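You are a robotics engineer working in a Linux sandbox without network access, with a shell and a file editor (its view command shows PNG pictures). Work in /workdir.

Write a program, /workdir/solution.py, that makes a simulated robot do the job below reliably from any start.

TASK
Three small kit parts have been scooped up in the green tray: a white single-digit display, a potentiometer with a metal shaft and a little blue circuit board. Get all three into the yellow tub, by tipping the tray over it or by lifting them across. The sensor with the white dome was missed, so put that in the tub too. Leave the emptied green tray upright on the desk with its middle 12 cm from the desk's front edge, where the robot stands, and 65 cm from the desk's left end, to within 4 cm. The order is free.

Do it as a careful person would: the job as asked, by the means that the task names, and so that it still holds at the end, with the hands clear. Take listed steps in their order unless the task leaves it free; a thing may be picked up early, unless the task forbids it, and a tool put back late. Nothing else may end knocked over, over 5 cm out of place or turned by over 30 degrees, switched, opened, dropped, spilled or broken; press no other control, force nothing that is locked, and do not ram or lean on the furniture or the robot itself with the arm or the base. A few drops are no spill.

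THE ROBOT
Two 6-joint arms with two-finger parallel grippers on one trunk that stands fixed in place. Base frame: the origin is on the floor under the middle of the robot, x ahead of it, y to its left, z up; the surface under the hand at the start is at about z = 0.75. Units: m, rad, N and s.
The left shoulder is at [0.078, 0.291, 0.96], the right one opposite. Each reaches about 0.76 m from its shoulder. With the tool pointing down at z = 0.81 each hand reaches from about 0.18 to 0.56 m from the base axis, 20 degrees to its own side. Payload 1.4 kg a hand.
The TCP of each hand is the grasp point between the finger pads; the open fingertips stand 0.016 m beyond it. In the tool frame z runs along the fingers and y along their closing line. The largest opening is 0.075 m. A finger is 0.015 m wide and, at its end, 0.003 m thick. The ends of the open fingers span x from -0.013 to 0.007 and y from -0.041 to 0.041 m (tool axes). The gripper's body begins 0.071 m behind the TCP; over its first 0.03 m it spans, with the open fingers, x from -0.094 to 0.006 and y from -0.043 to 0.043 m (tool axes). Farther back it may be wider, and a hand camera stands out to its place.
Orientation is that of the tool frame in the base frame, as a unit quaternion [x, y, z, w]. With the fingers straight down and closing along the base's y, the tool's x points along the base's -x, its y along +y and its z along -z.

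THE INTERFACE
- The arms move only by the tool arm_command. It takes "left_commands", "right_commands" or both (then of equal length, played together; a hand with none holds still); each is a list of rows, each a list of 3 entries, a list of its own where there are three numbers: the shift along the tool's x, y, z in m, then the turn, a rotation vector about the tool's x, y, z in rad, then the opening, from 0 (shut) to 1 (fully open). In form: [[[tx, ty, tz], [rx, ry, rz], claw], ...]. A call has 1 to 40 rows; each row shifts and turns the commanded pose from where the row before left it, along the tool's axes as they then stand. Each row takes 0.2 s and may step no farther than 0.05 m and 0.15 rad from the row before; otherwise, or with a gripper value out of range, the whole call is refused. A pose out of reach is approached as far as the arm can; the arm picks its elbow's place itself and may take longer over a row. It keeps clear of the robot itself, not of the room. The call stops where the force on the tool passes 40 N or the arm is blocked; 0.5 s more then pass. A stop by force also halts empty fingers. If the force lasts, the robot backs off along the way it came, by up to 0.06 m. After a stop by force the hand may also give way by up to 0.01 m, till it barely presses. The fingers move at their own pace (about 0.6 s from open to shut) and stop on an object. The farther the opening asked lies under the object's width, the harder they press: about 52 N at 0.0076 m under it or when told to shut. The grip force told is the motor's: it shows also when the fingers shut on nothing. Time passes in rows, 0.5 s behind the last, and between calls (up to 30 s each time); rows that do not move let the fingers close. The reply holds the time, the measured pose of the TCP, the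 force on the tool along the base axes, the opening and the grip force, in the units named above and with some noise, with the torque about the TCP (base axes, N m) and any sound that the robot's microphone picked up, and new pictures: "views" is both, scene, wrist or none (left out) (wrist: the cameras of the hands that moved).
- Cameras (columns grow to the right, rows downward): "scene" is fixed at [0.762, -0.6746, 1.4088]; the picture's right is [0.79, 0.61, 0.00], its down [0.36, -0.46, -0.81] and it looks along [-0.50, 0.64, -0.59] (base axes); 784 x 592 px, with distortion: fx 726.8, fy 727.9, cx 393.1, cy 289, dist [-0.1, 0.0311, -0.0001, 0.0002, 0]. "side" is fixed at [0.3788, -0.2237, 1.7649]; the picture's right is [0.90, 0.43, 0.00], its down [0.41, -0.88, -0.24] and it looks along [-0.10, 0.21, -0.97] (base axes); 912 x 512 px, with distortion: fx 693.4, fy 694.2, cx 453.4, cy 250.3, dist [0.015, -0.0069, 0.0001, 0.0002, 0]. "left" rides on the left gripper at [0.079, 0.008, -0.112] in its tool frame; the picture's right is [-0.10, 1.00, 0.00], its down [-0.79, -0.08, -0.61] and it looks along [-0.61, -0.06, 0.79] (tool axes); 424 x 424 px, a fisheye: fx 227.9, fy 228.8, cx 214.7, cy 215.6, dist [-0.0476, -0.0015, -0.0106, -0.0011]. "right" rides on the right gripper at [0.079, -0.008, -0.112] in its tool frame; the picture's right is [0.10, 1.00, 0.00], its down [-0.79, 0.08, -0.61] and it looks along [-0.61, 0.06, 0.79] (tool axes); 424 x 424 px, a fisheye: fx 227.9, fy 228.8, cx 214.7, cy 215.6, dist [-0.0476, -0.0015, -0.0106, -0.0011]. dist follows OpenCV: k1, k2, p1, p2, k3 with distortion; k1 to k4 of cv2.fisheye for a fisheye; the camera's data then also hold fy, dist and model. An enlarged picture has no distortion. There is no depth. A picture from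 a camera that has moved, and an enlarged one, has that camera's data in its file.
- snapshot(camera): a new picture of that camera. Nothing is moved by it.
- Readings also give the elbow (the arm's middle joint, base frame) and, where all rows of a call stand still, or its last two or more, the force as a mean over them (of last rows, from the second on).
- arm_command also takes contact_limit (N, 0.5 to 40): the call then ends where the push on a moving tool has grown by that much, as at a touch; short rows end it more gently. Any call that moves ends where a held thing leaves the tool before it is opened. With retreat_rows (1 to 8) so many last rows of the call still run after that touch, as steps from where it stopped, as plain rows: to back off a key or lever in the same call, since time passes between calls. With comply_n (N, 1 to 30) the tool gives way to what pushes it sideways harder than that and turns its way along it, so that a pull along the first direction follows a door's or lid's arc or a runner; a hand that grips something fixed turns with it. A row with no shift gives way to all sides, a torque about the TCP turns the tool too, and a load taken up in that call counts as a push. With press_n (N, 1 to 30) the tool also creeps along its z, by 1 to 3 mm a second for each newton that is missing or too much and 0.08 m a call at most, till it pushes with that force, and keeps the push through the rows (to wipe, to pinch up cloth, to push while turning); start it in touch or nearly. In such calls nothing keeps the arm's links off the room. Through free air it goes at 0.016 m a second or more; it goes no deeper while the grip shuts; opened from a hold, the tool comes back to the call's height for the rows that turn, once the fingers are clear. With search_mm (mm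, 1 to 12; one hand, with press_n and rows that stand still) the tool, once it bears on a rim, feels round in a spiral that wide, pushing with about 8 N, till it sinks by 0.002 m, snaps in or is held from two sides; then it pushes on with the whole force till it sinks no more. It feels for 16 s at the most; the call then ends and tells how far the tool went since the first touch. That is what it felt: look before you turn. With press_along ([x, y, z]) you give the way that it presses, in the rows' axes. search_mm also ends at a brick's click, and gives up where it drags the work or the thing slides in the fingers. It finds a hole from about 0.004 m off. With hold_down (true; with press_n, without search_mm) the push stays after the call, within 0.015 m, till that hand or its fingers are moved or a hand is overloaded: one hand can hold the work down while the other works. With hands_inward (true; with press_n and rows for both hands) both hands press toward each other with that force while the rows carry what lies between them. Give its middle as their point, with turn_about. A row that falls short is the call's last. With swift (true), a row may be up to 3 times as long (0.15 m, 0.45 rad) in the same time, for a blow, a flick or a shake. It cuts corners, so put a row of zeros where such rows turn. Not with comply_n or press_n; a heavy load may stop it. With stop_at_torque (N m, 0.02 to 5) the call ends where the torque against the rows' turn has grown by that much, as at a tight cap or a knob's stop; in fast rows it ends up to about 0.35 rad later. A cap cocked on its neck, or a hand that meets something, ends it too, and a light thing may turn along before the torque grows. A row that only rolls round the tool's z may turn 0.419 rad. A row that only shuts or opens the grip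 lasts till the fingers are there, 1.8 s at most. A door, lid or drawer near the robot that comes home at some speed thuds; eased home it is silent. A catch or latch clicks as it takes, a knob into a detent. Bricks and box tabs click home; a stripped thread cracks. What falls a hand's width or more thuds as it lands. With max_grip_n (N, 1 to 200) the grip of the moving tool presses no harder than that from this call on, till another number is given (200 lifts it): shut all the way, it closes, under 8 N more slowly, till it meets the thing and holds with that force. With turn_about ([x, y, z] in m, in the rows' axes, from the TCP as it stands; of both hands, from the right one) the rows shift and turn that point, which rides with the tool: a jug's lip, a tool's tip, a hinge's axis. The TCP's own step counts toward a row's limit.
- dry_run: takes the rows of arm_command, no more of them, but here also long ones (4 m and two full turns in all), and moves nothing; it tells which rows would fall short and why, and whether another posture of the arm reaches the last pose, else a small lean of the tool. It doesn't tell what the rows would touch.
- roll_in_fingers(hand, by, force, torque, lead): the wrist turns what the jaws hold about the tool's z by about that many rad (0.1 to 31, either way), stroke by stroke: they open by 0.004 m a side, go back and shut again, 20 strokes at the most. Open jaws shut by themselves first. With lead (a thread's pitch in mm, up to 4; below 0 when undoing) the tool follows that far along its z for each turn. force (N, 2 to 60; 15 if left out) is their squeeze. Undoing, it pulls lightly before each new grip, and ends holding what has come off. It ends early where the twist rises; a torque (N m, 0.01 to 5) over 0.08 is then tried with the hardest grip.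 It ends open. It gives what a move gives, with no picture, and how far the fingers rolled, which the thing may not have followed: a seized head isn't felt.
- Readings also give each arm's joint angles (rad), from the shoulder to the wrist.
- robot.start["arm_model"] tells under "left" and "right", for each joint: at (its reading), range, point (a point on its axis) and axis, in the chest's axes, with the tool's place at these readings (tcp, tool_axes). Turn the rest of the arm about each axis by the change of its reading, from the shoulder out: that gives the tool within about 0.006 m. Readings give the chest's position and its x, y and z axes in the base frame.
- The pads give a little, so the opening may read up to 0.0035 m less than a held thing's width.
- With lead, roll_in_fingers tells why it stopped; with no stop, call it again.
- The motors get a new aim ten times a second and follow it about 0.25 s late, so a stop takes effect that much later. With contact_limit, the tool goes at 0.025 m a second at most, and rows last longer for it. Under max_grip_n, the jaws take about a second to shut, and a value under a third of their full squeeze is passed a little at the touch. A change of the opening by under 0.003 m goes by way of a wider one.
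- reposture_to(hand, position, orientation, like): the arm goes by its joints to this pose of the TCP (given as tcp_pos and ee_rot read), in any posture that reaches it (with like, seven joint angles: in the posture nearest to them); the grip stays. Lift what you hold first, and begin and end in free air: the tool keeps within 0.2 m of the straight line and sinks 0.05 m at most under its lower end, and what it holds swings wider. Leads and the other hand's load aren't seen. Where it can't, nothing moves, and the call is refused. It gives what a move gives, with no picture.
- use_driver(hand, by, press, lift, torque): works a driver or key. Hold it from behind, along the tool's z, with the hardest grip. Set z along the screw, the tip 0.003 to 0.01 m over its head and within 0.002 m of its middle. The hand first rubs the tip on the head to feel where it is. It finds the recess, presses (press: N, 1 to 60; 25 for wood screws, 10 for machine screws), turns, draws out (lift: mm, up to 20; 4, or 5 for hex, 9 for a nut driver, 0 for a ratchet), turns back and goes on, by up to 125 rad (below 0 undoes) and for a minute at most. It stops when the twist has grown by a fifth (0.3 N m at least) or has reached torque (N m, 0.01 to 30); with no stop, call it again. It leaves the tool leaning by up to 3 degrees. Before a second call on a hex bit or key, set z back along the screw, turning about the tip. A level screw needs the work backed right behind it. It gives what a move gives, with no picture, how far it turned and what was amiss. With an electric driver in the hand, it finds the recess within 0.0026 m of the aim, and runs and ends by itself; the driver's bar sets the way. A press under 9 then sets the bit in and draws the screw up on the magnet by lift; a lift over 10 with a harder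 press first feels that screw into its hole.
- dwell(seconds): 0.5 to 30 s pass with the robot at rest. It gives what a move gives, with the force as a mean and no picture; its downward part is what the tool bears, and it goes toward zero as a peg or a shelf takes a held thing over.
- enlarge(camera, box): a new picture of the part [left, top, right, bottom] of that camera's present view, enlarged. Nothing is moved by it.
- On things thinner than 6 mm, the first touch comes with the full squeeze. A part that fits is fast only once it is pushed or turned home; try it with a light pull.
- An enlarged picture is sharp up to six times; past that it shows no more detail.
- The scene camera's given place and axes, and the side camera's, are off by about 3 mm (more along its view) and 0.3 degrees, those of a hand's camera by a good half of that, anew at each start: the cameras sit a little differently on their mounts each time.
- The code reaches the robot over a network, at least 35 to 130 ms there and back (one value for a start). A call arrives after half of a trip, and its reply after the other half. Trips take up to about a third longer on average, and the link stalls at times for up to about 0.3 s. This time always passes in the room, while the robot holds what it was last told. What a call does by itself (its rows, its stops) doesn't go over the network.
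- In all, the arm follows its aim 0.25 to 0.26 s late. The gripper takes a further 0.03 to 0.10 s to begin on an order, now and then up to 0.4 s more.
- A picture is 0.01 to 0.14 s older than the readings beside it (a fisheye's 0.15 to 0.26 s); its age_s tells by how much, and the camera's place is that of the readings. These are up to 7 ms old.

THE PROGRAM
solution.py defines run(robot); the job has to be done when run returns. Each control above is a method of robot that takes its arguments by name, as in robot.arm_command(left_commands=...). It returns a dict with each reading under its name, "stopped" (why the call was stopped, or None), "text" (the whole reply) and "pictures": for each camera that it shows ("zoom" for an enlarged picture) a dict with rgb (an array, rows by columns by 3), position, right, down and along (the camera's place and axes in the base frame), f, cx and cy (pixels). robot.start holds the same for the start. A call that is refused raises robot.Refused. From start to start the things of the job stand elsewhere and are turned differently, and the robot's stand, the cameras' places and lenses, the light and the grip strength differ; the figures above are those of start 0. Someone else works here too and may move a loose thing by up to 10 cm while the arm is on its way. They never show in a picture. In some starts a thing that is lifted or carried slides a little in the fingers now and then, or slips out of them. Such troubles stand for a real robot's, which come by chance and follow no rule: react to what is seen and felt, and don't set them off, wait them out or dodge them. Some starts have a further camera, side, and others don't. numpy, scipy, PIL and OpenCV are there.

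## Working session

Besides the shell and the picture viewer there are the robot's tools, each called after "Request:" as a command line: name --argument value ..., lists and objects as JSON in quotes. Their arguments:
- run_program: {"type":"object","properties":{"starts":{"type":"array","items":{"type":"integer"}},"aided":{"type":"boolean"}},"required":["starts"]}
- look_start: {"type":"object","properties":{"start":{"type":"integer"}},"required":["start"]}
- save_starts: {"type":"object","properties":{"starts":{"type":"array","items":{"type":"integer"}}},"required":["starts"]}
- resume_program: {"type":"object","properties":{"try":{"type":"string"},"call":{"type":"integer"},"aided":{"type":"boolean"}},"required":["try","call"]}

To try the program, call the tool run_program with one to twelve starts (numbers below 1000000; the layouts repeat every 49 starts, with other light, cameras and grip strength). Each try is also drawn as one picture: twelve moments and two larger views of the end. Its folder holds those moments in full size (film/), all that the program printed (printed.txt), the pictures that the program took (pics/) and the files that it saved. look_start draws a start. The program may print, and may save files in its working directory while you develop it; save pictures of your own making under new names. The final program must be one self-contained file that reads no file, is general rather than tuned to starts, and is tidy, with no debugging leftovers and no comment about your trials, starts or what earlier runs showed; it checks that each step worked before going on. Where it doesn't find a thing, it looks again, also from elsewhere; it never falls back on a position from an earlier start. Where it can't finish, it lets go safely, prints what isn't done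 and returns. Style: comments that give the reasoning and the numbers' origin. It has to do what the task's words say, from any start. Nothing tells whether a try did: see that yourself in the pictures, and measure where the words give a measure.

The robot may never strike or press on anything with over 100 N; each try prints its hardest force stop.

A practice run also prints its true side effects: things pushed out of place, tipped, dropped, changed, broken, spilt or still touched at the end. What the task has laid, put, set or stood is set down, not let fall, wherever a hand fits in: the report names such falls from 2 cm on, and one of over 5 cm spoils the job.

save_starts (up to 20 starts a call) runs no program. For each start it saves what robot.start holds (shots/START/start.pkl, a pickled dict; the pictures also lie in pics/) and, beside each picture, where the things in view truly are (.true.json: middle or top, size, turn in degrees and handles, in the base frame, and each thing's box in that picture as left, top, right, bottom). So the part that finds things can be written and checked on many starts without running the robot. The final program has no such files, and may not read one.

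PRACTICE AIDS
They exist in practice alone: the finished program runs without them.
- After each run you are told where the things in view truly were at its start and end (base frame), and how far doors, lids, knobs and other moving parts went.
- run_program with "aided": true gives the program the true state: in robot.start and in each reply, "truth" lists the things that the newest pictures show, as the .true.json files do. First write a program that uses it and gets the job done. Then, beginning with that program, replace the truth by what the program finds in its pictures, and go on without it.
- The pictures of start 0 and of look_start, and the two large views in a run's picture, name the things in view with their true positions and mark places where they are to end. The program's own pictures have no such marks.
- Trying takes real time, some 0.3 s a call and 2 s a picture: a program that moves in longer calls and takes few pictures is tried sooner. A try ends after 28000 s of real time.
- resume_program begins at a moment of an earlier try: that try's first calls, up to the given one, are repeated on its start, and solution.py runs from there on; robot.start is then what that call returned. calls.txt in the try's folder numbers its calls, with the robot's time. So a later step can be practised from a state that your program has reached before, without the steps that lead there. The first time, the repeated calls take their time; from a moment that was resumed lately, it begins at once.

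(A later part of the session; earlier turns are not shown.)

```bash
cd /workdir; cat src/head.txt src/a_geom.py
```

```text
"""Move the kit parts and the motion sensor into the yellow tub, and set the green tray in
its place on the desk.

The tray is carried to its place first, by one wall, and the parts are then lifted across one
at a time. Everything is found in pictures: roughly from the fixed cameras, then closely
from the hand that is to take it. Since the arms' readings are some degrees off, each close
look at a thing of known shape also corrects a model of that arm's error. Every step ends
with a check; after a trouble the hands are cleared, the desk is looked over again and the
first step that is still needed is tried anew. Units are m, rad and N, in the base frame.
"""

from collections import Counter, namedtuple
from contextlib import suppress
from copy import copy
from functools import cached_property, partial
from itertools import islice

import cv2
import numpy as np
from scipy import ndimage
from scipy.optimize import least_squares
from scipy.spatial import cKDTree
from scipy.spatial.transform import Rotation

DESK = 0.75
UP = np.array([0.0, 0.0, 1.0])


# ---------------------------------------------------------------- geometry

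def rot(vector):
    """Rotation matrix (or a stack of them) from a rotation vector."""
    return Rotation.from_rotvec(vector).as_matrix()


def rotvec(matrix):
    return Rotation.from_matrix(matrix).as_rotvec()


def heading(angle):
    """Level unit vector (or a stack of them) at this angle from the base's x."""
    return np.stack([np.cos(angle), np.sin(angle), np.zeros_like(angle)], -1)


def wrap(angle, period=2 * np.pi):
    return (angle + period / 2) % period - period / 2


def dot(a, b):
    return np.sum(a * b, -1)


def unit(vectors):
    return vectors / (np.linalg.norm(vectors, axis=-1, keepdims=True) + 1e-12)


def degrees(first, last, step):
    return np.radians(np.arange(first, last + 0.01, step))


def climb(score, start, spread, rounds=5, count=300):
    """The best place for a score that has no usable slope: sample round the start, then
    ever more closely round the best tenth. `spread` has one direction in each row."""
    random = np.random.default_rng(0)
    middle, scatter, best = start, spread.T @ spread, [start]
    for _ in range(rounds):
        trials = np.vstack([best[0], middle, random.multivariate_normal(middle, scatter, count)])
        values = score(trials)
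        best = trials[np.argsort(-values)[:count // 10]]
        middle, scatter = best[:count // 30].mean(0), np.cov(best.T) + 0.05 * scatter
    return best[0], values.max()


def grid(*axes):
    """All combinations of the given values, one flat array for each axis."""
    return [values.ravel() for values in np.meshgrid(*axes, indexing='ij')]


def tool_axes(yaw, tilt=0.0, roll=0.0):
    """The tool pointing down, leant by `tilt` so that its tips point toward the
    heading `yaw`, then rolled about its fingers. With no roll the closing line is
    level and the camera trails behind the heading."""
    angles = np.stack(np.broadcast_arrays(yaw, np.pi - np.asarray(tilt), roll), -1)
    return Rotation.from_euler('ZYZ', angles).as_matrix()


def box_distance(offsets, half):
    """Distance from a rectangle or a box round the origin, negative within it."""
    beyond = abs(offsets) - half
    return np.linalg.norm(np.maximum(beyond, 0), axis=-1) + np.minimum(beyond.max(-1), 0)


def extruded(level, above):
    """Distance from an upright solid, given that from its outline and that over its top."""
    return (np.hypot(np.maximum(level, 0), np.maximum(above, 0))
            + np.minimum(np.maximum(level, above), 0))


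def robot_distance(points):
    """Distance from the beam across the robot's front and from the shoulders on it, as
    pictures of the robot show them."""
    beam = box_distance(points - [0.05, 0.0, 0.83], [0.12, 0.425, 0.03])
    level = np.hypot(points[..., 0] - 0.06, abs(points[..., 1]) - 0.3) - 0.052
    return np.minimum(beam, extruded(level, points[..., 2] - 1.12))


def past_beam(eye, points):
    """Whether the lines of sight to points on the desk pass the beam by 1 cm."""
    rays = (eye - points) / (eye - points)[..., 2:]
    return np.all([robot_distance(points + rays * (z - points[..., 2:])) > 0.01
                   for z in (0.80, 0.83, 0.86)], 0)


class View:
    """A picture together with the model of the camera that took it."""

    def __init__(self, picture):
        self.rgb = picture['rgb']
        self.position = np.array(picture['position'], float)
        u, _, vt = np.linalg.svd([picture['right'], picture['down'], picture['along']])
        self.axes = u @ vt
        self.focal = np.array([picture['f'], picture.get('fy', picture['f'])])
        self.centre = np.array([picture['cx'], picture['cy']])
        self.fisheye = picture.get('model') == 'fisheye'
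        k = list(picture.get('dist', np.zeros(5)))
        # The tangential terms (0.0002 at most) move no pixel by more than 0.2.
        radial = k[:4] if self.fisheye else [k[0], k[1], k[4]]
        self.lens = np.poly1d(radial[::-1] + [1.0])
        self.size = np.array(self.rgb.shape[1::-1])
        self.hand = np.zeros(self.rgb.shape[:2], np.float32)

    def project(self, points):
        """Pixels of base-frame points; far outside the picture for unseen ones."""
        local = (np.asarray(points) - self.position) @ self.axes.T
        sideways = np.hypot(local[..., 0], local[..., 1]) + 1e-12
        angle = np.arctan2(sideways, local[..., 2])
        radius = angle if self.fisheye else np.tan(np.minimum(angle, 1.4))
        scale = radius * self.lens(radius ** 2) / sideways
        pixels = self.centre + self.focal * local[..., :2] * scale[..., None]
        # The fisheye's image circle ends near 1.03 rad from its axis.
        return np.where((angle < (1.03 if self.fisheye else 1.4))[..., None], pixels, -1e4)

    def rays(self, pixels):
        flat = (np.asarray(pixels, float) - self.centre) / self.focal
        bent = np.linalg.norm(flat, axis=-1, keepdims=True) + 1e-12
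        radius = bent
        for _ in range(8):
            radius = bent / self.lens(radius ** 2)
        angle = radius if self.fisheye else np.arctan(radius)
        return np.concatenate([flat / bent * np.sin(angle), np.cos(angle)], -1) @ self.axes

    def on_plane(self, pixels, z):
        """Where the pixels' rays meet the level plane at height z."""
        rays = self.rays(pixels)
        return self.position + rays * (z - self.position[2]) / np.minimum(rays[..., 2:], -0.02)

    def shows(self, points):
        """Whether points are in the picture, behind neither the hand nor the beam."""
        return (self.sample(self.hand, points, outside=1.0) < 0.1) & past_beam(self.position, points)

    def sample(self, image, points, outside=0.0):
        """Values of an image of this view's size where the points appear in it."""
        pixels = self.project(points)
        return ndimage.map_coordinates(image, [pixels[..., 1], pixels[..., 0]], np.float32,
                                       order=1, cval=outside)

    def box_around(self, point, radius):
        """The part of the picture that holds a ball of this radius."""
        ball = point + radius * np.vstack([self.axes, -self.axes])
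        pixels = self.project(ball[self.project(ball)[:, 0] > -1e3])
        if len(pixels) < 3:
            return None
        low = np.clip(pixels.min(0), 0, self.size).astype(int)
        high = np.clip(pixels.max(0), 0, self.size).astype(int)
        return [*low.tolist(), *high.tolist()] if min(high - low) >= 12 else None

    def move(self, turn, shift, pivot):
        """Turn the camera about a pivot and shift it, to correct its given place."""
        self.position = pivot + turn @ (self.position - pivot) + shift
        self.axes = self.axes @ turn.T

    @cached_property
    def colours(self):
        return Colours(self.rgb)


def take_picture(robot, camera, box=None):
    if box:
        return View(robot.enlarge(camera=camera, box=box)['pictures']['zoom'])
    return View(robot.snapshot(camera=camera)['pictures'][camera])


class Colours:
    """A picture's colours as logarithmic ratios, which shade leaves almost alone."""

    def __init__(self, rgb):
        # The small offset keeps the grain of black pixels from counting as colour.
        self.rgb = cv2.GaussianBlur(rgb, (0, 0), 0.8).astype(np.float32) + 2
        red, green, blue = np.moveaxis(self.rgb, -1, 0)
        self.light = self.rgb.max(-1)
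        self.shade = np.log(self.rgb.mean(-1) + 6)
        self.red, self.blue = np.log(red / green), np.log(blue / green)
        # (red, blue) is near (-0.3, -0.4) on the tray, (0.4, -1 or less) on the tub,
        # (0.3, -0.4) on wood and (0, -0.1) on white things, each give or take 0.13.
        # The limits lie between these.
        lit = self.light > 14
        self.green = lit & (self.red < -0.12) & (self.blue < -0.18)
        self.yellow = lit & (self.red > 0.15) & (self.blue < -0.72)
        self.wood = lit & (self.red > 0.17) & (self.blue < -0.2) & ~self.yellow
        self.grey = (abs(self.red) < 0.17) & (abs(self.blue + 0.09) < 0.2)


class Outline:
    """Points on a thing's edges, as offsets from its middle, that are turned and shifted
    until they lie on the edges of a picture. `leeway` is the likely size of that motion."""

    def __init__(self, view, middle, arms, normals, tangents, leeway):
        self.view, self.middle, self.leeway = view, middle, np.array(leeway)
        self.arms, self.normals, self.tangents = arms, normals, tangents
        self.motion = np.zeros(6)

    def placed(self, offsets, motion=None):
        motion = self.motion if motion is None else motion
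        return self.middle + motion[3:] + offsets @ rot(motion[:3]).T

    def profiles(self, image, reach, outward):
        """The image across each edge, `reach` to either side of a line moved `outward`."""
        across = np.linspace(-reach, reach, 61)[:, None] + outward
        return self.view.sample(image, self.placed(self.arms[:, None] + self.normals[:, None] * across), np.nan)

    def snap(self, strength, reach, least):
        """Move to where each profile is strongest. Tells by how much (m) each point misses."""
        view, strength = self.view, np.nan_to_num(strength)
        peak, last = strength.argmax(1), strength.shape[1] - 1
        found = (strength.max(1) > least) & (peak > 0) & (peak < last)
        misses = np.full(len(peak), np.inf)
        if found.sum() < 20:
            return misses
        on_edge = self.arms[found] + self.normals[found] * reach * (2 * peak[found, None] / last - 1)
        seen = view.project(self.placed(on_edge))
        square = unit(view.project(self.placed(on_edge + 0.001 * self.tangents[found])) - seen)[:, ::-1] * [1, -1]
        pixel = np.linalg.norm(self.middle - view.position) / view.focal[0]

        def misfit(motion):
            off = dot(view.project(self.placed(self.arms[found], motion)) - seen, square) * pixel
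            return np.r_[off, 0.0001 * motion / self.leeway]

        fit = least_squares(misfit, self.motion, loss='cauchy', f_scale=max(0.0001, reach / 15),
                            x_scale=self.leeway, max_nfev=6)
        self.motion, misses[found] = fit.x, abs(fit.fun[:-6])
        return misses


class Chart:
    """A level grid of square cells on which pictures are laid out as a plan."""

    def __init__(self, middle, half, cell):
        self.cell = cell
        self.corner = np.asarray(middle)[:2] - half
        counts = np.round(2 * np.broadcast_to(half, 2) / cell).astype(int) + 1
        self.xy = self.corner + cell * np.moveaxis(np.indices(counts), 0, -1)

    def at(self, z):
        return np.concatenate([self.xy, np.full_like(self.xy[..., :1], z)], -1)

    def index(self, points):
        return (np.asarray(points)[..., :2] - self.corner) / self.cell

    def read(self, plan, points, outside=0.0):
        return ndimage.map_coordinates(plan, np.moveaxis(self.index(points), -1, 0), np.float32,
                                       order=1, cval=outside)

    def disc(self, radius):
        size = 2 * int(round(radius / self.cell)) + 1
        return cv2.getStructuringElement(cv2.MORPH_ELLIPSE, (size, size))

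    def grow(self, mask, radius):
        """A mask widened by `radius`, or narrowed if that is negative."""
        change = cv2.dilate if radius > 0 else cv2.erode
        return change(mask.astype(np.uint8), self.disc(abs(radius))) > 0

    def depth(self, mask):
        """How far each cell lies within the mask."""
        return self.cell * cv2.distanceTransform(mask.astype(np.uint8), cv2.DIST_L2, 5)

    def peaks(self, plan, apart, count):
        """The highest local maxima, as (value, place)."""
        top = (plan == cv2.dilate(plan, self.disc(apart / 2))) & (plan > 0)
        found = []
        for value, place in sorted(zip(plan[top], self.xy[top]), key=lambda peak: -peak[0]):
            if all(np.linalg.norm(place - other) > apart for _, other in found):
                found.append((value, place))
            if len(found) == count:
                break
        return found


# All of the desk that either hand can reach, with a margin.
WORKSPACE = Chart((0.48, -0.05), np.array([0.40, 0.75]), 0.003)
```

```bash
cd /workdir; cat src/b_arm.py
```

```text
from a_geom import *


# ---------------------------------------------------------------- arms

# A finger's outline, measured from pictures of it: along the tool's z, where its slanted
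# edge lies in x and how thick it is. Its straight edge runs along x = 0.006.
STATIONS = [-0.060, -0.050, -0.035, 0.0, 0.0145]
SLANTED_EDGE = [-0.095, -0.090, -0.055, -0.018, -0.006]
THICKNESS = [0.025, 0.021, 0.017, 0.006, 0.003]


class Trouble(Exception):
    """A step did not work; the job looks again and tries anew."""


class Chain:
    """One arm's kinematics in closed form, from the model that the robot gives.

    The joints are a swivel, three parallel ones (shoulder, elbow, wrist pitch), the
    wrist's yaw and the tool's roll; the third of the seven readings never changes.
    """

    JOINTS = [0, 1, 3, 4, 5, 6]
    # Near a straight elbow the arm cannot be steered finely, and the force reckoned from
    # the motors is unsound and can stop it in free air. This much bend costs 7 mm of reach.
    LEAST_BEND = 0.33

    def __init__(self, model, chest):
        self.at = np.array(model['at'])[self.JOINTS]
        self.low, self.high = np.array(model['range'])[self.JOINTS].T
        self.points = np.array(model['point'])[self.JOINTS] + chest
        self.axes = np.array(model['axis'])[self.JOINTS]
        self.axes /= np.linalg.norm(self.axes, axis=1, keepdims=True)
        self.tcp = np.array(model['tcp']) + chest
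        self.tool = Rotation.from_matrix(np.transpose(model['tool_axes'])).as_matrix()
        self.base, self.shoulder, elbow, pitch, yaw, roll = self.points
        along = self.tool[:, 2]
        wrist = roll + along * dot(yaw - roll, along)
        self.wrist_to_tcp = (self.tcp - wrist) @ self.tool
        self.upper, self.fore, self.neck = np.linalg.norm(
            [elbow - self.shoulder, pitch - elbow, wrist - pitch], axis=1)
        self.zero = self._angles(self.tcp, self.tool)
        side = np.cross(UP, heading(self.zero[0]))
        natural = [UP, side, side, side, np.cross(wrist - pitch, side), along]
        self.signs = np.sign(dot(self.axes, np.array(natural)))
        self.low[2] = self.at[2] - self.zero[2] + self.LEAST_BEND

    def _angles(self, place, axes, least_bend=0.0):
        wrist = place - axes @ self.wrist_to_tcp - self.base
        swivel = np.arctan2(wrist[..., 1], wrist[..., 0])
        outward, along = heading(swivel), axes[..., 2]
        side = np.cross(UP, outward)
        pitch = np.arctan2(dot(along, outward), along[..., 2]) % (2 * np.pi)
        neck = outward * np.sin(pitch)[..., None] + UP * np.cos(pitch)[..., None]
        joint, shoulder = wrist - self.neck * neck, self.shoulder - self.base
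        out = dot(joint, outward) - np.hypot(*shoulder[:2])
        up = joint[..., 2] - shoulder[2]
        squares, product = self.upper ** 2 + self.fore ** 2, 2 * self.upper * self.fore
        out = np.minimum(out, np.sqrt(abs(squares + product * np.cos(least_bend) - up ** 2)))
        bend = np.arccos(np.clip((out ** 2 + up ** 2 - squares) / product, -1, 1))
        lean = np.arctan2(out, up) - np.arctan2(self.fore * np.sin(bend),
                                                self.upper + self.fore * np.cos(bend))
        across = np.cross(side, neck)
        yaw = np.arcsin(np.clip(dot(along, side), -1, 1))
        roll = np.arctan2(dot(np.cross(across, axes[..., 0]), along), dot(across, axes[..., 0]))
        return np.stack([swivel, lean, bend, pitch - lean - bend, yaw, roll], -1)

    def inverse(self, place, axes, error):
        """Readings for tool poses, if the joints truly stand `error` beyond them. A pose
        that is too far away keeps its height and is drawn in toward the shoulder."""
        angles = self._angles(place, axes, self.LEAST_BEND + 0.02 + error[2])
        middle = (self.low + self.high) / 2
        return middle + wrap(self.at + self.signs * (angles - self.zero) - error - middle)

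    def bend(self, joints):
        return np.maximum(joints[..., 2] - self.at[2] + self.zero[2], 0.1)

    def forward(self, joints):
        place, axes = self.tcp, self.tool
        for index in reversed(range(6)):
            turn = rot(np.multiply.outer(joints[..., index] - self.at[index], self.axes[index]))
            place = self.points[index] + dot(turn, (place - self.points[index])[..., None, :])
            axes = turn @ axes
        return place, axes


class Arm:
    """Moves one hand in true coordinates, in spite of friction and of wrong readings."""

    FULL_OPENING = 0.075
    # No weight takes up the play in the swivel's gear, so the arm trails that motor by this
    # much (rad): a thing 0.6 m away seems to jump by 3.4 mm when the motor turns back.
    BACKLASH = 0.0028
    # Friction holds each joint this far (rad) behind its aim, as aims and readings show.
    # The shoulder's grows with its load: by so much for each metre that the arm spans.
    FRICTION, FRICTION_BY_SPAN = np.array([0.003 + BACKLASH, 0.003, 0.006, 0.005, 0.005, 0.005]), 0.021
    # The readings err by an offset in each joint and a shift of the whole arm. These are
    # the likely sizes, which make up the 2 to 6 degrees that a hand is said to be off.
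    LIKELY_ERROR = np.r_[np.radians([1.2, 1.2, 1.2, 3.5, 3.5, 4.0]), 0.010, 0.010, 0.010]
    # A fingertip's outline as its camera sees it: tool axes, y from the face of the pad.
    TIP_OUTLINE = np.array([(-19.1, 0, -1.4), (-5.6, 0, 14.2), (5.7, 0, 14.1),
                            (5.9, 2.4, 14.6), (4.6, 6.4, -1.4)]) / 1000

    def __init__(self, robot, side):
        self.robot, self.side = robot, side
        self.outward = 1 if side == 'left' else -1
        self.reading = robot.start
        self.chain = Chain(robot.start['arm_model'][side], robot.start['chest position'])
        self.error, self.sightings, self.trail = np.zeros(9), [], 0.0
        self.aim = self.joints
        self.sense = np.zeros(6)
        self.opening = self.width
        self.eye = View(robot.start['pictures'][side])
        place, axes = self.read_pose
        self.eye.move(axes.T, -place, place)
        self.eye_error = np.zeros(3)

    @property
    def read_pose(self):
        return (np.array(self.reading[f'{self.side}_tcp_pos']),
                Rotation.from_quat(self.reading[f'{self.side}_ee_rot']).as_matrix())

    @property
    def motors(self):
        return np.array(self.reading[f'{self.side}_joint angles'])[Chain.JOINTS]

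    @property
    def joints(self):
        return self.motors - self.trail * np.eye(6)[0]

    @property
    def width(self):
        return self.reading[f'{self.side}_width']

    @property
    def pose(self):
        """Where the tool truly is, as far as the error has been learnt."""
        place, axes = self.read_pose
        turn, shift = self._misreading()
        return place + shift, turn @ axes

    def bearing(self, point):
        return np.arctan2(point[1] - self.chain.base[1], point[0] - self.chain.base[0])

    def span(self, point):
        return np.linalg.norm((point - self.chain.base)[:2])

    def _correction(self, joints, error):
        (read_place, place), (read_axes, axes) = self.chain.forward(
            np.array([joints, joints + error[:6]]))
        return axes @ read_axes.T, place + error[6:] - read_place

    def _misreading(self):
        return self._correction(self.motors, self.error - self.trail * np.eye(9)[0])

    def learn(self, turn, shift, doubt):
        """Take in that the tool truly lies turned and shifted by this much from `pose`."""
        known_turn, known_shift = self._correction(self.joints, self.error)
        self.sightings.append((self.joints, turn @ known_turn, known_shift + shift, doubt))

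        def misfit(error):
            parts = [error / self.LIKELY_ERROR]
            for joints, seen_turn, seen_shift, sigma in self.sightings:
                model_turn, model_shift = self._correction(joints, error)
                parts.append(np.r_[rotvec(model_turn @ seen_turn.T),
                                   model_shift - seen_shift] / sigma)
            return np.concatenate(parts)

        self.error = least_squares(misfit, self.error, x_scale=self.LIKELY_ERROR, max_nfev=4).x

    def solve(self, place, axes):
        """Joint readings for true poses, as near as the joints' ranges allow."""
        joints = self.chain.inverse(place - self.error[6:], axes, self.error[:6])
        return np.clip(joints, self.chain.low, self.chain.high)

    def spare(self, place, axes):
        """How far (rad) all joints are from their limits at true poses."""
        joints = self.solve(place, axes)
        return np.minimum(joints - self.chain.low, self.chain.high - joints).min(-1)

    def reaches(self, place, axes):
        """Whether poses leave the joints enough to spare for leading and settling them."""
        return self.spare(place, axes) > 0.09

    def poses(self, joints):
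        place, axes = self.chain.forward(joints + self.error[:6])
        return place + self.error[6:], axes

    def _send(self, aims, **options):
        """Command these joint angles, one row each."""
        aims = np.clip(aims, self.chain.low - 0.05 * (np.arange(6) == 2), self.chain.high)
        for first in range(0, len(aims), 40):
            places, axes = self.chain.forward(np.vstack([self.aim, aims[first:first + 40]]))
            rows = [[((places[k + 1] - places[k]) @ axes[k]).tolist(),
                     rotvec(axes[k].T @ axes[k + 1]).tolist(),
                     min(self.opening / self.FULL_OPENING, 1.0)] for k in range(len(places) - 1)]
            swivel = self.motors[0]
            self.reading = self.robot.arm_command(**{f'{self.side}_commands': rows}, **options)
            # A long way may have turned back, so there its last sense counts.
            turned = self.sense[0] if np.ptp(aims[:, 0]) > 0.03 else self.motors[0] - swivel
            self.trail = np.clip(self.trail + turned, -self.BACKLASH, self.BACKLASH)
            self.aim = aims[first + len(rows) - 1]
            if self.reading['stopped']:
                # After a stop the robot aims at the pose that it reads.
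                self.aim, self.sense = self.motors, np.zeros(6)
                raise Trouble(f"the {self.side} arm was stopped: {self.reading['stopped']}")

    def follow(self, path, speed=0.18):
        """Go along a path of joint angles, gently at both ends, leading each joint by
        its friction. `speed` is the top speed in m/s; 1 rad of turning counts as 0.3 m."""
        places, axes = self.chain.forward(path)
        turns = np.linalg.norm(rotvec(np.swapaxes(axes[:-1], 1, 2) @ axes[1:]), axis=1)
        # Almost straight, the elbow turns fast for little way, which reads as a large force.
        elbow = 0.04 * abs(np.diff(np.log(self.chain.bend(path))))
        steps = np.max([np.linalg.norm(np.diff(places, axis=0), axis=1), 0.3 * turns, elbow], 0)
        covered = np.r_[0, np.cumsum(steps + 1e-9)]
        marks = [0.0]
        while marks[-1] < covered[-1]:
            to_end = min(marks[-1], covered[-1] - marks[-1])
            marks.append(marks[-1] + min(0.2 * speed, 0.003 + 0.6 * to_end))
        targets = np.stack([np.interp(marks, covered, column) for column in path.T], -1)
        aims = [self.aim]
        for change, target in zip(np.diff(targets, axis=0), targets[1:]):
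            self.sense = np.clip(self.sense + change / 0.002, -1, 1)
            aims += self._steps(aims[-1], target + self.sense * self._friction(target))
        self._send(aims[1:])

    def _friction(self, joints):
        span = self.span(self.chain.forward(joints)[0])
        return self.FRICTION + self.FRICTION_BY_SPAN * span * (np.arange(6) == 1)

    def anchor(self):
        """Rows are relative, so the record of the aim drifts. In free air the readings
        tell where it must be."""
        self.aim = self.joints + self.sense * self._friction(self.joints)

    def _steps(self, first, last):
        """Rows from one aim to the next, within a row's limits of 0.05 m and 0.15 rad."""
        places, axes = self.chain.forward(np.array([first, last]))
        size = max(np.linalg.norm(places[1] - places[0]) / 0.045,
                   np.linalg.norm(rotvec(axes[0].T @ axes[1])) / 0.135)
        return list(np.linspace(first, last, int(size) + 2)[1:])

    def way(self, first, last):
        """Joint angles from one posture to another. The tool goes evenly in height, span
        and bearing, which keeps it off its own shoulder; where some of that is out of
        reach, the joints go evenly instead."""
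        places, axes = self.poses(np.array([first, last]))
        swing = UP * (self.bearing(places[1]) - self.bearing(places[0]))
        near, far = places[0] - self.chain.base, (places[1] - self.chain.base) @ rot(swing)
        turn = rotvec(axes[0].T @ rot(-swing) @ axes[1])
        length = max(np.linalg.norm(places[1] - places[0]), 0.3 * abs(last - first).max())
        shares = np.linspace(0, 1, int(length / 0.006) + 3)[:, None]
        swings = rot(shares * swing)
        between = (self.chain.base + dot(swings, (near + shares * (far - near))[:, None]),
                   swings @ axes[0] @ rot(shares * turn))
        path = self.solve(*between)
        if self.spare(*between)[1:-1].all() and abs(np.diff(path, axis=0)).max() < 0.25:
            return path
        return first + shares * (last - first)

    def glide(self, place, axes, speed=0.06):
        self.follow(self.way(self.joints, self.solve(place, axes)), speed)

    def rise(self, height):
        """Go straight up. After a touch the aim may lie far under its record, so this goes
        on until the readings confirm the height."""
        place, axes = self.pose
        for _ in range(4):
            if self.pose[0][2] > height - 0.01:
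                break
            self.glide(np.r_[place[:2], height], axes)
            self.anchor()

    def _missing(self, place, axes):
        """The turns of the joints that would bring the tool to a pose. A wrong angle counts
        by what it does over the hand's length, 0.2 m."""
        places, turned = self.poses(self.joints + 1e-4 * np.eye(7, 6, -1))
        rates = np.c_[places[1:] - places[0], 0.2 * rotvec(turned[1:] @ turned[0].T)] / 1e-4
        at, now = self.pose
        off = np.r_[place - at, 0.2 * rotvec(axes @ now.T)]
        # Near a straight elbow the joints would have to turn far for the last millimetre,
        # so what gains under 4 cm a radian is left undone.
        reluctance = np.full(6, 0.04)
        for _ in range(2):
            missing = np.linalg.solve(rates @ rates.T + np.diag(reluctance ** 2), rates @ off)
            # Turning back, the shoulder would jump across its wide band of friction, so
            # the other joints make up for it.
            if missing[1] * self.sense[1] < 0:
                reluctance[1] = 10.0
        return missing / max(1, abs(missing).max() / 0.03)

    def settle(self, place, axes, within=0.0015, tries=3):
        """Work off what friction has left; tells how far off the tool still is."""
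        for _ in range(tries):
            if np.linalg.norm(self.pose[0] - place) < within:
                break
            missing = self._missing(place, axes)
            # A joint that must turn back first has to cross its band of friction.
            turning = (abs(missing) > 0.0015) & (missing * self.sense <= 0)
            sense = np.where(turning, 0.7 * np.sign(missing), self.sense)
            step = 0.8 * missing + (sense - self.sense) * self._friction(self.joints)
            self.sense = sense
            self._send([self.aim + step / 2, self.aim + step])
        return np.linalg.norm(self.pose[0] - place)

    def fingers(self, opening, **options):
        """Open or shut; five rows of 0.2 s cover the jaws' delay and their travel."""
        self.opening = opening
        # A thing that shifts between the closing jaws stops the call, but not the jaws.
        for _ in range(3):
            with suppress(Trouble):
                self._send([self.aim] * 5, **options)
                break
        return self.width

    def camera(self, place, axes):
        """The hand camera's model for a pose of the tool."""
        view = copy(self.eye)
        view.move(axes, place, np.zeros(3))
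        return view

    def look(self, point=None, radius=None):
        """A picture from the hand: the whole view, or enlarged round a point."""
        # A picture is up to 0.26 s old, so the arm first rests for longer than that.
        self.reading = self.robot.dwell(seconds=0.5)
        box = None if point is None else self.camera(*self.pose).box_around(point, radius)
        view = take_picture(self.robot, self.side, box)
        turn, shift = self._misreading()
        view.move(turn, shift + self.pose[1] @ self.eye_error, self.read_pose[0])
        view.hand = self._shadow(view)
        return view

    def _shadow(self, view):
        """The pixels in which the hand itself shows, with 2 mm to spare."""
        place, axes = self.pose
        rays = view.rays(np.moveaxis(np.indices(view.size[::-1] // 2)[::-1], 0, -1) * 2) @ axes
        eye = (view.position - place) @ axes
        hand = rays[..., 2] < 0.05
        for z in np.linspace(-0.1, 0.016, 40):
            x, y, _ = np.moveaxis(eye + rays * (z - eye[2]) / np.maximum(rays[..., 2:], 0.05), -1, 0)
            if z < STATIONS[0]:
                hand |= (x < 0.016) & (abs(y) < 0.055)
            else:
                hand |= ((x < 0.008) & (x > np.interp(z, STATIONS, SLANTED_EDGE) - 0.002)
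                         & (abs(y) > self.width / 2 - 0.002)
                         & (abs(y) < self.width / 2 + np.interp(z, STATIONS, THICKNESS) + 0.002))
        return cv2.resize(np.float32(hand), view.size)

    def check_eye(self):
        """The camera sits up to 5 mm off its given place on the hand. Where the open
        fingertips show in its picture tells by how much."""
        place, axes = self.pose
        view = self.look(place + 0.012 * axes[:, 2], 0.048)
        view.move(axes.T, -place, place)
        light = ndimage.gaussian_filter(np.log(view.rgb.mean(-1) + 8), 0.5)
        shares = np.linspace(0.04, 0.96, 12)[:, None, None]
        edges = np.diff(self.TIP_OUTLINE, axis=0)
        points = (self.TIP_OUTLINE[:-1] + shares * edges + [0, self.width / 2, 0]).reshape(-1, 3)
        points, edges = (np.vstack([one, one * [1, -1, 1]])
                         for one in (points, np.tile(edges, (len(shares), 1))))
        normals = np.cross(edges, points - view.position)
        normals /= np.linalg.norm(normals, axis=1, keepdims=True)
        # Along the line of sight a shift shows less, so the steps are longer that way.
        sight = points.mean(0) - view.position
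        sight /= np.linalg.norm(sight)
        directions = np.array([np.cross([0, 1, 0], sight), [0, 1, 0], 2 * sight])
        shift = np.zeros(3)
        for step, count in ((0.0008, 7), (0.0002, 4)):
            steps = step * np.arange(-count, count + 1)
            shifts = shift + np.stack(grid(steps, steps, steps[2:-2]), -1) @ directions
            inside, outside = (view.sample(light, points - shifts[:, None] + side * normals)
                               for side in (-0.0005, 0.0005))
            contrast = np.tanh(2 * abs(inside - outside)).mean(1)
            shift = shifts[contrast.argmax()]
        if contrast.max() > 0.45:
            self.eye_error = self.eye_error + shift
            self.eye.position = view.position + shift
        return contrast.max() > 0.45
```

```bash
cd /workdir; cat src/c_bins.py src/c_desk.py
```

```text
from a_geom import *


# ---------------------------------------------------------------- tray and tub

# Outer sizes. `ridge` weighs red, green and blue so that the lit top of the rim stands
# out both from the shaded walls and from the wood. `period` is the turn that looks alike.
Kind = namedtuple('Kind', 'name length width height colour ridge period')
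TRAY = Kind('green tray', 0.130, 0.090, 0.0242, 'green', (-0.7, 1.0, 0.0), np.pi)
TUB = Kind('yellow tub', 0.074, 0.074, 0.050, 'yellow', (0.5, 0.5, -1.0), np.pi / 2)
WALL = 0.002


class Bin:
    """The tray or the tub, standing upright on the desk; `rough` until its rim is fitted."""

    def __init__(self, kind, place, yaw, rough=False):
        self.kind, self.yaw, self.rough = kind, yaw, rough
        self.middle = np.array([place[0], place[1], DESK + kind.height])
        self.axes = rot(UP * yaw)
        self.half = np.array([kind.length, kind.width]) / 2

    def outside(self, points):
        """Level distance from the outer faces of the walls, negative within them."""
        return box_distance((points - self.middle) @ self.axes[:, :2], self.half)

    def distance(self, points):
        """Distance from the walls."""
        level = abs(self.outside(points) + WALL / 2) - WALL / 2
        return extruded(level, points[..., 2] - self.middle[2])

    def corners(self, drop=0.0):
        signs = np.array([(1, 1), (-1, 1), (-1, -1), (1, -1)])
        return self.middle + (signs * self.half) @ self.axes[:, :2].T - UP * drop

    def rim(self):
        """Points along the rim's outer edge, short of the round corners, and their normals."""
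        points, normals = [], []
        corners = self.corners()
        for first, second in zip(corners, np.roll(corners, -1, 0)):
            length = np.linalg.norm(second - first)
            along = (second - first) / length
            steps = np.arange(0.008, length - 0.0079, 0.003)
            points.append(first + steps[:, None] * along)
            normals.append(np.tile(np.cross(along, UP), (len(steps), 1)))
        return np.vstack(points), np.vstack(normals)

    def silhouette(self, view, chart, z):
        """The cells that the bin takes up in a view that is laid out at height z."""
        rays = np.vstack([self.corners(), self.corners(self.kind.height)]) - view.position
        cells = chart.index(view.position + rays * (z - view.position[2]) / rays[:, 2:])[:, ::-1]
        mask = np.zeros(chart.xy.shape[:2], np.uint8)
        cv2.fillConvexPoly(mask, cv2.convexHull(np.int32(cells * 16)), 1, shift=4)
        return mask


class Hollow:
    """The inside of a bin. A hand that reaches into it cannot be on both sides of a wall,
    so all round the inside counts as solid."""

    def __init__(self, container):
        self.container = container

    def distance(self, points):
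        return extruded(-self.container.outside(points) - WALL, points[..., 2] - self.container.middle[2])


def find_bin(view, kind):
    """The place where a patch of the bin's colour has the bin's outline, or None."""
    top = DESK + kind.height
    if view.position[2] < top + 0.03:
        return None
    colour = getattr(view.colours, kind.colour).astype(np.float32)
    # Wood speaks against the bin; other colours may be contents, a label or a finger.
    votes = colour - 0.9 * view.colours.wood - 0.1 * (1 - colour)
    spread = cv2.blur(view.sample(colour, WORKSPACE.at(top)),
                      (int(kind.width / WORKSPACE.cell),) * 2)
    best_score, best = 0.4, None
    for share, place in WORKSPACE.peaks(spread, 0.05, 3):
        if share < 0.3:
            break
        chart = Chart(place, 0.14, 0.0015)
        plan, coloured = (view.sample(image, chart.at(top)) for image in (votes, colour))
        for yaw in np.arange(0, kind.period, np.radians(3)):
            shape = Bin(kind, place, yaw).silhouette(view, chart, top)
            ring = cv2.dilate(shape, chart.disc(0.012)) - shape
            scores = (cv2.filter2D(plan, -1, np.float32(shape), borderType=0)
                      - cv2.filter2D(coloured, -1, np.float32(ring), borderType=0)) / shape.sum()
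            if scores.max() > best_score:
                best_score = scores.max()
                best = Bin(kind, chart.xy[np.unravel_index(scores.argmax(), scores.shape)], yaw, True)
    return best


def fit_rim(view, guess, level):
    """Fit the rim to the picture's ridges. Gives the turn about its middle, the shift and
    the share of the rim that was found. `level` is for a camera whose tilt is known."""
    ridge = ndimage.gaussian_filter(view.rgb @ np.float32(guess.kind.ridge), 0.7)
    points, normals = guess.rim()
    ends = abs(normals @ guess.axes[:, 0]) > 0.5
    rim = Outline(view, guess.middle, points - guess.middle, normals, np.cross(normals, UP),
                  [0.01, 0.01, 0.1, 0.02, 0.02, 0.0005] if level else [0.1, 0.1, 0.1, 0.02, 0.02, 0.02])
    tilts = [(0, 0)] if level else [(0, 0), (1, 0), (-1, 0), (0, 1), (0, -1)]
    best_motion, best_share = np.zeros(6), 0.0
    for tilt in tilts:
        rim.motion = np.r_[0.08 * np.array(tilt), np.zeros(4)]
        for reach in (0.010, 0.006, 0.003, 0.0015, 0.001):
            # The rim's top is a stripe that is brighter than what lies on either side of it.
            # Where the outer wall is turned away, its edge against the desk is plainer still.
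            across = partial(rim.profiles, ridge, reach)
            rise, fall = across(-0.0004) - across(0.0004), across(0.0004 - WALL) - across(-0.0004 - WALL)
            skyline = dot(view.position - rim.placed(rim.arms), normals) < 0.003
            fitting = rim.snap(np.minimum(rise, fall) + 0.3 * (rise + fall)
                               + skyline[:, None] * np.maximum(rise, 0), reach, 2) < 0.00025
        # Two parallel sides alone would leave the bin free to slide along them.
        share = min(fitting[ends].mean(), fitting[~ends].mean())
        if share > best_share:
            best_motion, best_share = rim.motion, share
        if share > 0.8:
            break
    return best_motion[:3], best_motion[3:], best_share


def refined(view, guess, enough):
    """The bin as a camera of known tilt shows it near a guess, if `enough` of its rim is found."""
    turned, shift, share = fit_rim(view, guess, level=True) if guess else (0, 0, 0)
    return Bin(guess.kind, guess.middle + shift, guess.yaw + turned[2]) if share > enough else None
from c_bins import *


# ---------------------------------------------------------------- the desk and what lies on it

class Heap:
    """Things known by the cells that they cover and a height that they stay under."""

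    def __init__(self, chart, covered, top):
        self.chart, self.top = chart, top
        self.level = np.clip(chart.depth(~covered) - chart.depth(covered), -1, 1)

    def distance(self, points):
        return extruded(self.chart.read(self.level, points, 1.0), points[..., 2] - self.top)


class Part(Heap):
    """A small loose thing, known by its outline and its shades. None is over 17 mm high."""

    # The least and the most room between it and each open finger.
    PLAY = 0.004, 0.007

    def __init__(self, chart, covered, floor, shade):
        super().__init__(chart, covered, floor + 0.017)
        self.floor, self.area = floor, covered.sum() * chart.cell ** 2
        cells = chart.at(floor + 0.006)[covered]
        self.middle = cells.mean(0)
        # Each part is brightest where it is most solid: the display's body, the
        # potentiometer's can, the terminal block on the thin board.
        self.core = np.average(cells, 0, np.clip(shade[covered], 0.03, 1))
        # Their edges run square to each other, so four times their angle is alike for all.
        slopes = (ndimage.sobel(shade, 0) + 1j * ndimage.sobel(shade, 1))[chart.grow(covered, 0.002)]
        self.yaw = np.angle(np.sum(abs(slopes) ** 2 * np.exp(4j * np.angle(slopes)))) / 4
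        edge = covered & ~chart.grow(covered, -chart.cell)
        self.cloud = np.vstack([chart.at(floor + z)[edge] for z in (0.004, 0.008, 0.012)])


def find_parts(view, chart, floor, region):
    """Small things that stand out from the plain surface that fills most of a region."""
    points = chart.at(floor + 0.006)
    region = region & view.shows(points)
    if region.sum() < 100:
        return []
    colours = view.colours
    plans = [view.sample(image, points) for image in (colours.red, colours.blue, colours.shade)]
    usual = [np.median(plan[region]) for plan in plans]
    red, blue, shade = (plan - middle for plan, middle in zip(plans, usual))
    tint = unit(np.array(usual[:2]))
    # At a thing's edges the light changes by over 12 % a millimetre; a sheen has no edges.
    busy = region & (ndimage.gaussian_gradient_magnitude(shade, 0.7) > 0.12)
    smooth = np.float32(region & ~ndimage.binary_fill_holes(chart.grow(chart.grow(busy, 0.005), -0.003)))

    def past_sheen(plan):
        sheen = ndimage.gaussian_filter(plan * smooth, 6) / (ndimage.gaussian_filter(smooth, 6) + 1e-3)
        return plan - np.maximum(sheen, 0)

    # Shade makes a surface darker and its tint deeper, so that is no sign of a thing. A
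    # paler tint, another tint or more light are; the limits lie just past what stains show.
    odd = region & ((past_sheen(-red * tint[0] - blue * tint[1]) > 0.18) | (past_sheen(shade) > 0.33)
                    | (abs(red * tint[1] - blue * tint[0]) > 0.32))
    odd = ndimage.binary_fill_holes(chart.grow(chart.grow(odd, 0.002), -0.002))
    # Things that touch are told apart by their thick middles; pins and shafts are thin.
    groups = ndimage.label(odd)[0]
    depth = cv2.GaussianBlur(chart.depth(odd), (0, 0), 1.0)
    cores = [core for core in chart.peaks(depth, 0.018, 8) if core[0] > 0.0025]
    if not cores:
        return []
    remoteness = [np.where(groups == groups[tuple(np.int32(chart.index(place).round()))],
                           np.linalg.norm(chart.xy - place, axis=-1) - radius, 1.0)
                  for radius, place in cores]
    nearest, claimed = np.argmin(remoteness, 0), np.min(remoteness, 0) < 0.02
    return [Part(chart, claimed & (nearest == index), floor, shade) for index in range(len(cores))]


def open_floor(view, container):
    """A chart round a bin, and the cells of its floor that no wall hides."""
    chart = Chart(container.middle, 0.09, 0.001)
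    points = chart.at(DESK + WALL + 0.006)
    mouth = view.on_plane(view.project(points), container.middle[2])
    return chart, np.maximum(container.outside(points), container.outside(mouth) + 0.001) < -WALL


def parts_in_tray(view, tray):
    chart, region = open_floor(view, tray)
    return find_parts(view, chart, DESK + WALL, region)


def filling(view, tub):
    """How much (m^2) of the tub's floor is covered."""
    chart, region = open_floor(view, tub)
    points = chart.at(DESK + WALL + 0.006)
    covered = view.sample(np.float32(view.colours.yellow), points) < 0.5
    return np.sum(covered & region & view.shows(points)) * chart.cell ** 2


class Ground:
    """Where pictures have shown bare desk, and where the one high thing near the work, a
    whitish kit box. All else is taken for the mat and the flat packs that lie on it."""

    PACKS, BOX = DESK + 0.013, DESK + 0.039

    def __init__(self):
        self.bare = np.zeros(WORKSPACE.xy.shape[:2], bool)
        self.box = np.zeros_like(self.bare, np.uint8)

    def add(self, view):
        colours, grow = view.colours, WORKSPACE.grow
        wood = np.float32(colours.wood | colours.green | colours.yellow)
        bare = (view.sample(wood, WORKSPACE.at(DESK)) > 0.5) & view.shows(WORKSPACE.at(DESK))
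        self.bare |= grow(grow(bare, -0.015), 0.015)

    def add_box(self, view):
        """The box stands where a wide patch is white both at its foot and at its rim."""
        colours, grow = view.colours, WORKSPACE.grow
        bright = colours.light > 1.45 * np.median(colours.light[colours.wood])
        white = np.float32(ndimage.binary_fill_holes(colours.grey & bright))
        box = np.all([view.sample(white, WORKSPACE.at(z)) > 0.5 for z in (DESK, self.BOX)], 0)
        patches, count = ndimage.label(grow(grow(box & ~self.bare, -0.03), 0.03))
        for index in range(1, count + 1):
            corners = cv2.boxPoints(cv2.minAreaRect(np.argwhere(patches.T == index)))
            cv2.fillConvexPoly(self.box, np.int32(corners * 16), 1, shift=4)

    def behind_box(self, eye):
        """A place on the desk just beyond the box, as seen from `eye`, or None."""
        cells = WORKSPACE.at(DESK)[(self.box > 0) & ~self.bare]
        if not len(cells):
            return None
        middle = np.median(cells, 0)
        return middle + 0.15 * unit((middle - eye) * [1, 1, 0])

    @staticmethod
    def lay_out(view, bins):
        """A picture's colours as plans of the desk, and the cells that no bin hides."""
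        clear, colours = view.shows(WORKSPACE.at(DESK)), view.colours
        for known in bins:
            clear &= ~WORKSPACE.grow(known.silhouette(view, WORKSPACE, DESK + 0.008), 0.004)
        return np.array([view.sample(ndimage.gaussian_filter(image, 1.0), WORKSPACE.at(DESK + 0.008))
                         for image in (colours.red, colours.blue, colours.shade)]), clear

    def newcomers(self, view, bins, before=None):
        """Places of small things that lie on what was bare wood, or that an earlier picture
        from the same camera, laid out in `before`, did not show."""
        points, grow = WORKSPACE.at(DESK + 0.008), WORKSPACE.grow
        new, clear = self.lay_out(view, bins)

        def patches(mask):
            return grow(grow(grow(mask & clear, 0.003), -0.006), 0.003)

        odd = patches(view.sample(np.float32(view.colours.wood), points) < 0.5)
        # Seen from aslant, high things reach out over bare wood, but never apart from their feet.
        odd &= ~ndimage.binary_propagation(odd & ~self.bare, mask=odd)
        if before:
            # Where a thing was taken away the picture has changed too, but nothing stands out.
            around = ndimage.median_filter(new, footprint=[np.pad(np.zeros((15, 15)), 1, constant_values=1)])
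            odd |= patches(before[1] & (np.linalg.norm([new - before[0], new - around], axis=1).min(0) > 0.3))
        groups, count = ndimage.label(odd)
        # The things cover 2 to 8 cm^2, and look up to three times as large from aslant.
        return [points[groups == index].mean(0) for index in range(1, count + 1)
                if 1e-4 < np.sum(groups == index) * WORKSPACE.cell ** 2 < 25e-4]

    def heaps(self, free, thing=None):
        """The packs and the box, but for the cells known to be free and for the room round
        a thing that is to be taken."""
        grow = WORKSPACE.grow
        box = Heap(WORKSPACE, grow(self.box, 0.003) & ~self.bare, self.BOX)
        if thing is not None:
            free = free | (np.linalg.norm(WORKSPACE.xy - thing.middle[:2], axis=-1) < 0.035)
            # From afar the box is placed only to about 12 mm. It is taken to be that much
            # nearer, but no nearer than the corners of the largest thing, 22 mm from its middle.
            box.level -= min(0.012, WORKSPACE.read(box.level, thing.middle[None])[0] - 0.022)
        return [Heap(WORKSPACE, grow(grow(~self.bare & ~free, -0.009), 0.009), self.PACKS), box]


class Edge(namedtuple('Edge', 'inward point length')):
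    """The desk's front edge: the heading that leads from it onto the desk, a point on it,
    and the length (m) over which it showed."""

    def at(self, inward, left):
        return (self.point + np.multiply.outer(inward, heading(self.inward))
                + np.multiply.outer(left, heading(self.inward + np.pi / 2)))


def tints(view, near):
    """How much redder and how much deeper each pixel is than the wood round a place."""
    colours = view.colours
    red, blue = (ndimage.gaussian_filter(image, 1.0) for image in (colours.red, colours.blue))
    around = Chart(near, 0.15, 0.004).at(DESK)
    around = around[view.sample(np.float32(colours.wood), around) > 0.9]
    if len(around) < 50:
        return np.zeros_like(red), np.zeros_like(red)
    usual = np.median([view.sample(red, around), view.sample(blue, around)], 1)
    tint = unit(usual)
    return blue * tint[0] - red * tint[1], (red - usual[0]) * tint[0] + (blue - usual[1]) * tint[1]


def drop(profile, band):
    """By how much the mean over a band falls at each place along the first axis."""
    return ndimage.correlate1d(profile, np.repeat([1, 0, -1], [band, 1, band]) / band, 0)


def find_front(view, tray):
    """The straight line between tray and robot that best parts the desk from all else."""
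    redder, deeper = tints(view, tray.middle)
    # Floor and walls are yellower than the desk by 0.06 to 0.1, and the robot is far paler.
    desk = np.clip((redder + 0.07) / 0.06, 0, 1) * np.clip((deeper + 0.25) / 0.1, 0, 1)
    back, along = np.arange(0.02, 0.6, 0.003)[:, None], np.arange(-0.6, 0.6, 0.012)[:, None]

    def edge(inward):
        feet = np.r_[tray.middle[:2], DESK] - back * heading(inward)
        points = feet[:, None] + along * heading(inward + np.pi / 2)
        seen = ndimage.minimum_filter1d(view.shows(points), 17, 0, mode='constant')
        lengths = 0.012 * (drop(view.sample(desk, points), 8) * seen).sum(1)
        return Edge(inward, feet[lengths.argmax()], lengths.max())

    rough = max(map(edge, degrees(-72, 72, 4)), key=lambda one: one.length)
    return max(map(edge, rough.inward + degrees(-3, 3, 0.5)), key=lambda one: one.length)


def find_end(view, front, first, last, band):
    """How far left of the front edge's point the desk ends, or None. The wood's colour drifts
    with the light, so the end is the first change within `band` along the bare front strip."""
    left = np.arange(first, last, 0.003)
    points = front.at(np.arange(0.02, 0.19, 0.005), left[:, None])
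    redder, deeper = tints(view, front.at(0.15, first - 0.1))
    # Beyond the end all is yellower, paler and lighter; together that makes 4 or more.
    wooden = view.sample(redder / 0.02 + deeper / 0.05 - view.colours.shade / 0.08, points)
    hiding = ndimage.binary_dilation(view.colours.green | view.colours.yellow | (view.hand > 0), iterations=4)
    seen = view.shows(points) & (view.sample(np.float32(hiding), points) < 0.5)
    seen &= seen.sum(1, keepdims=True) >= 10
    steps = round(band / 0.003)
    falls = np.nan_to_num(drop(np.ma.median(np.ma.array(wooden, mask=~seen), 1).filled(np.nan), steps))
    ends = left[(falls > 3) & (falls == ndimage.maximum_filter1d(falls, 2 * steps - 1))]
    return ends[0] if len(ends) else None
```

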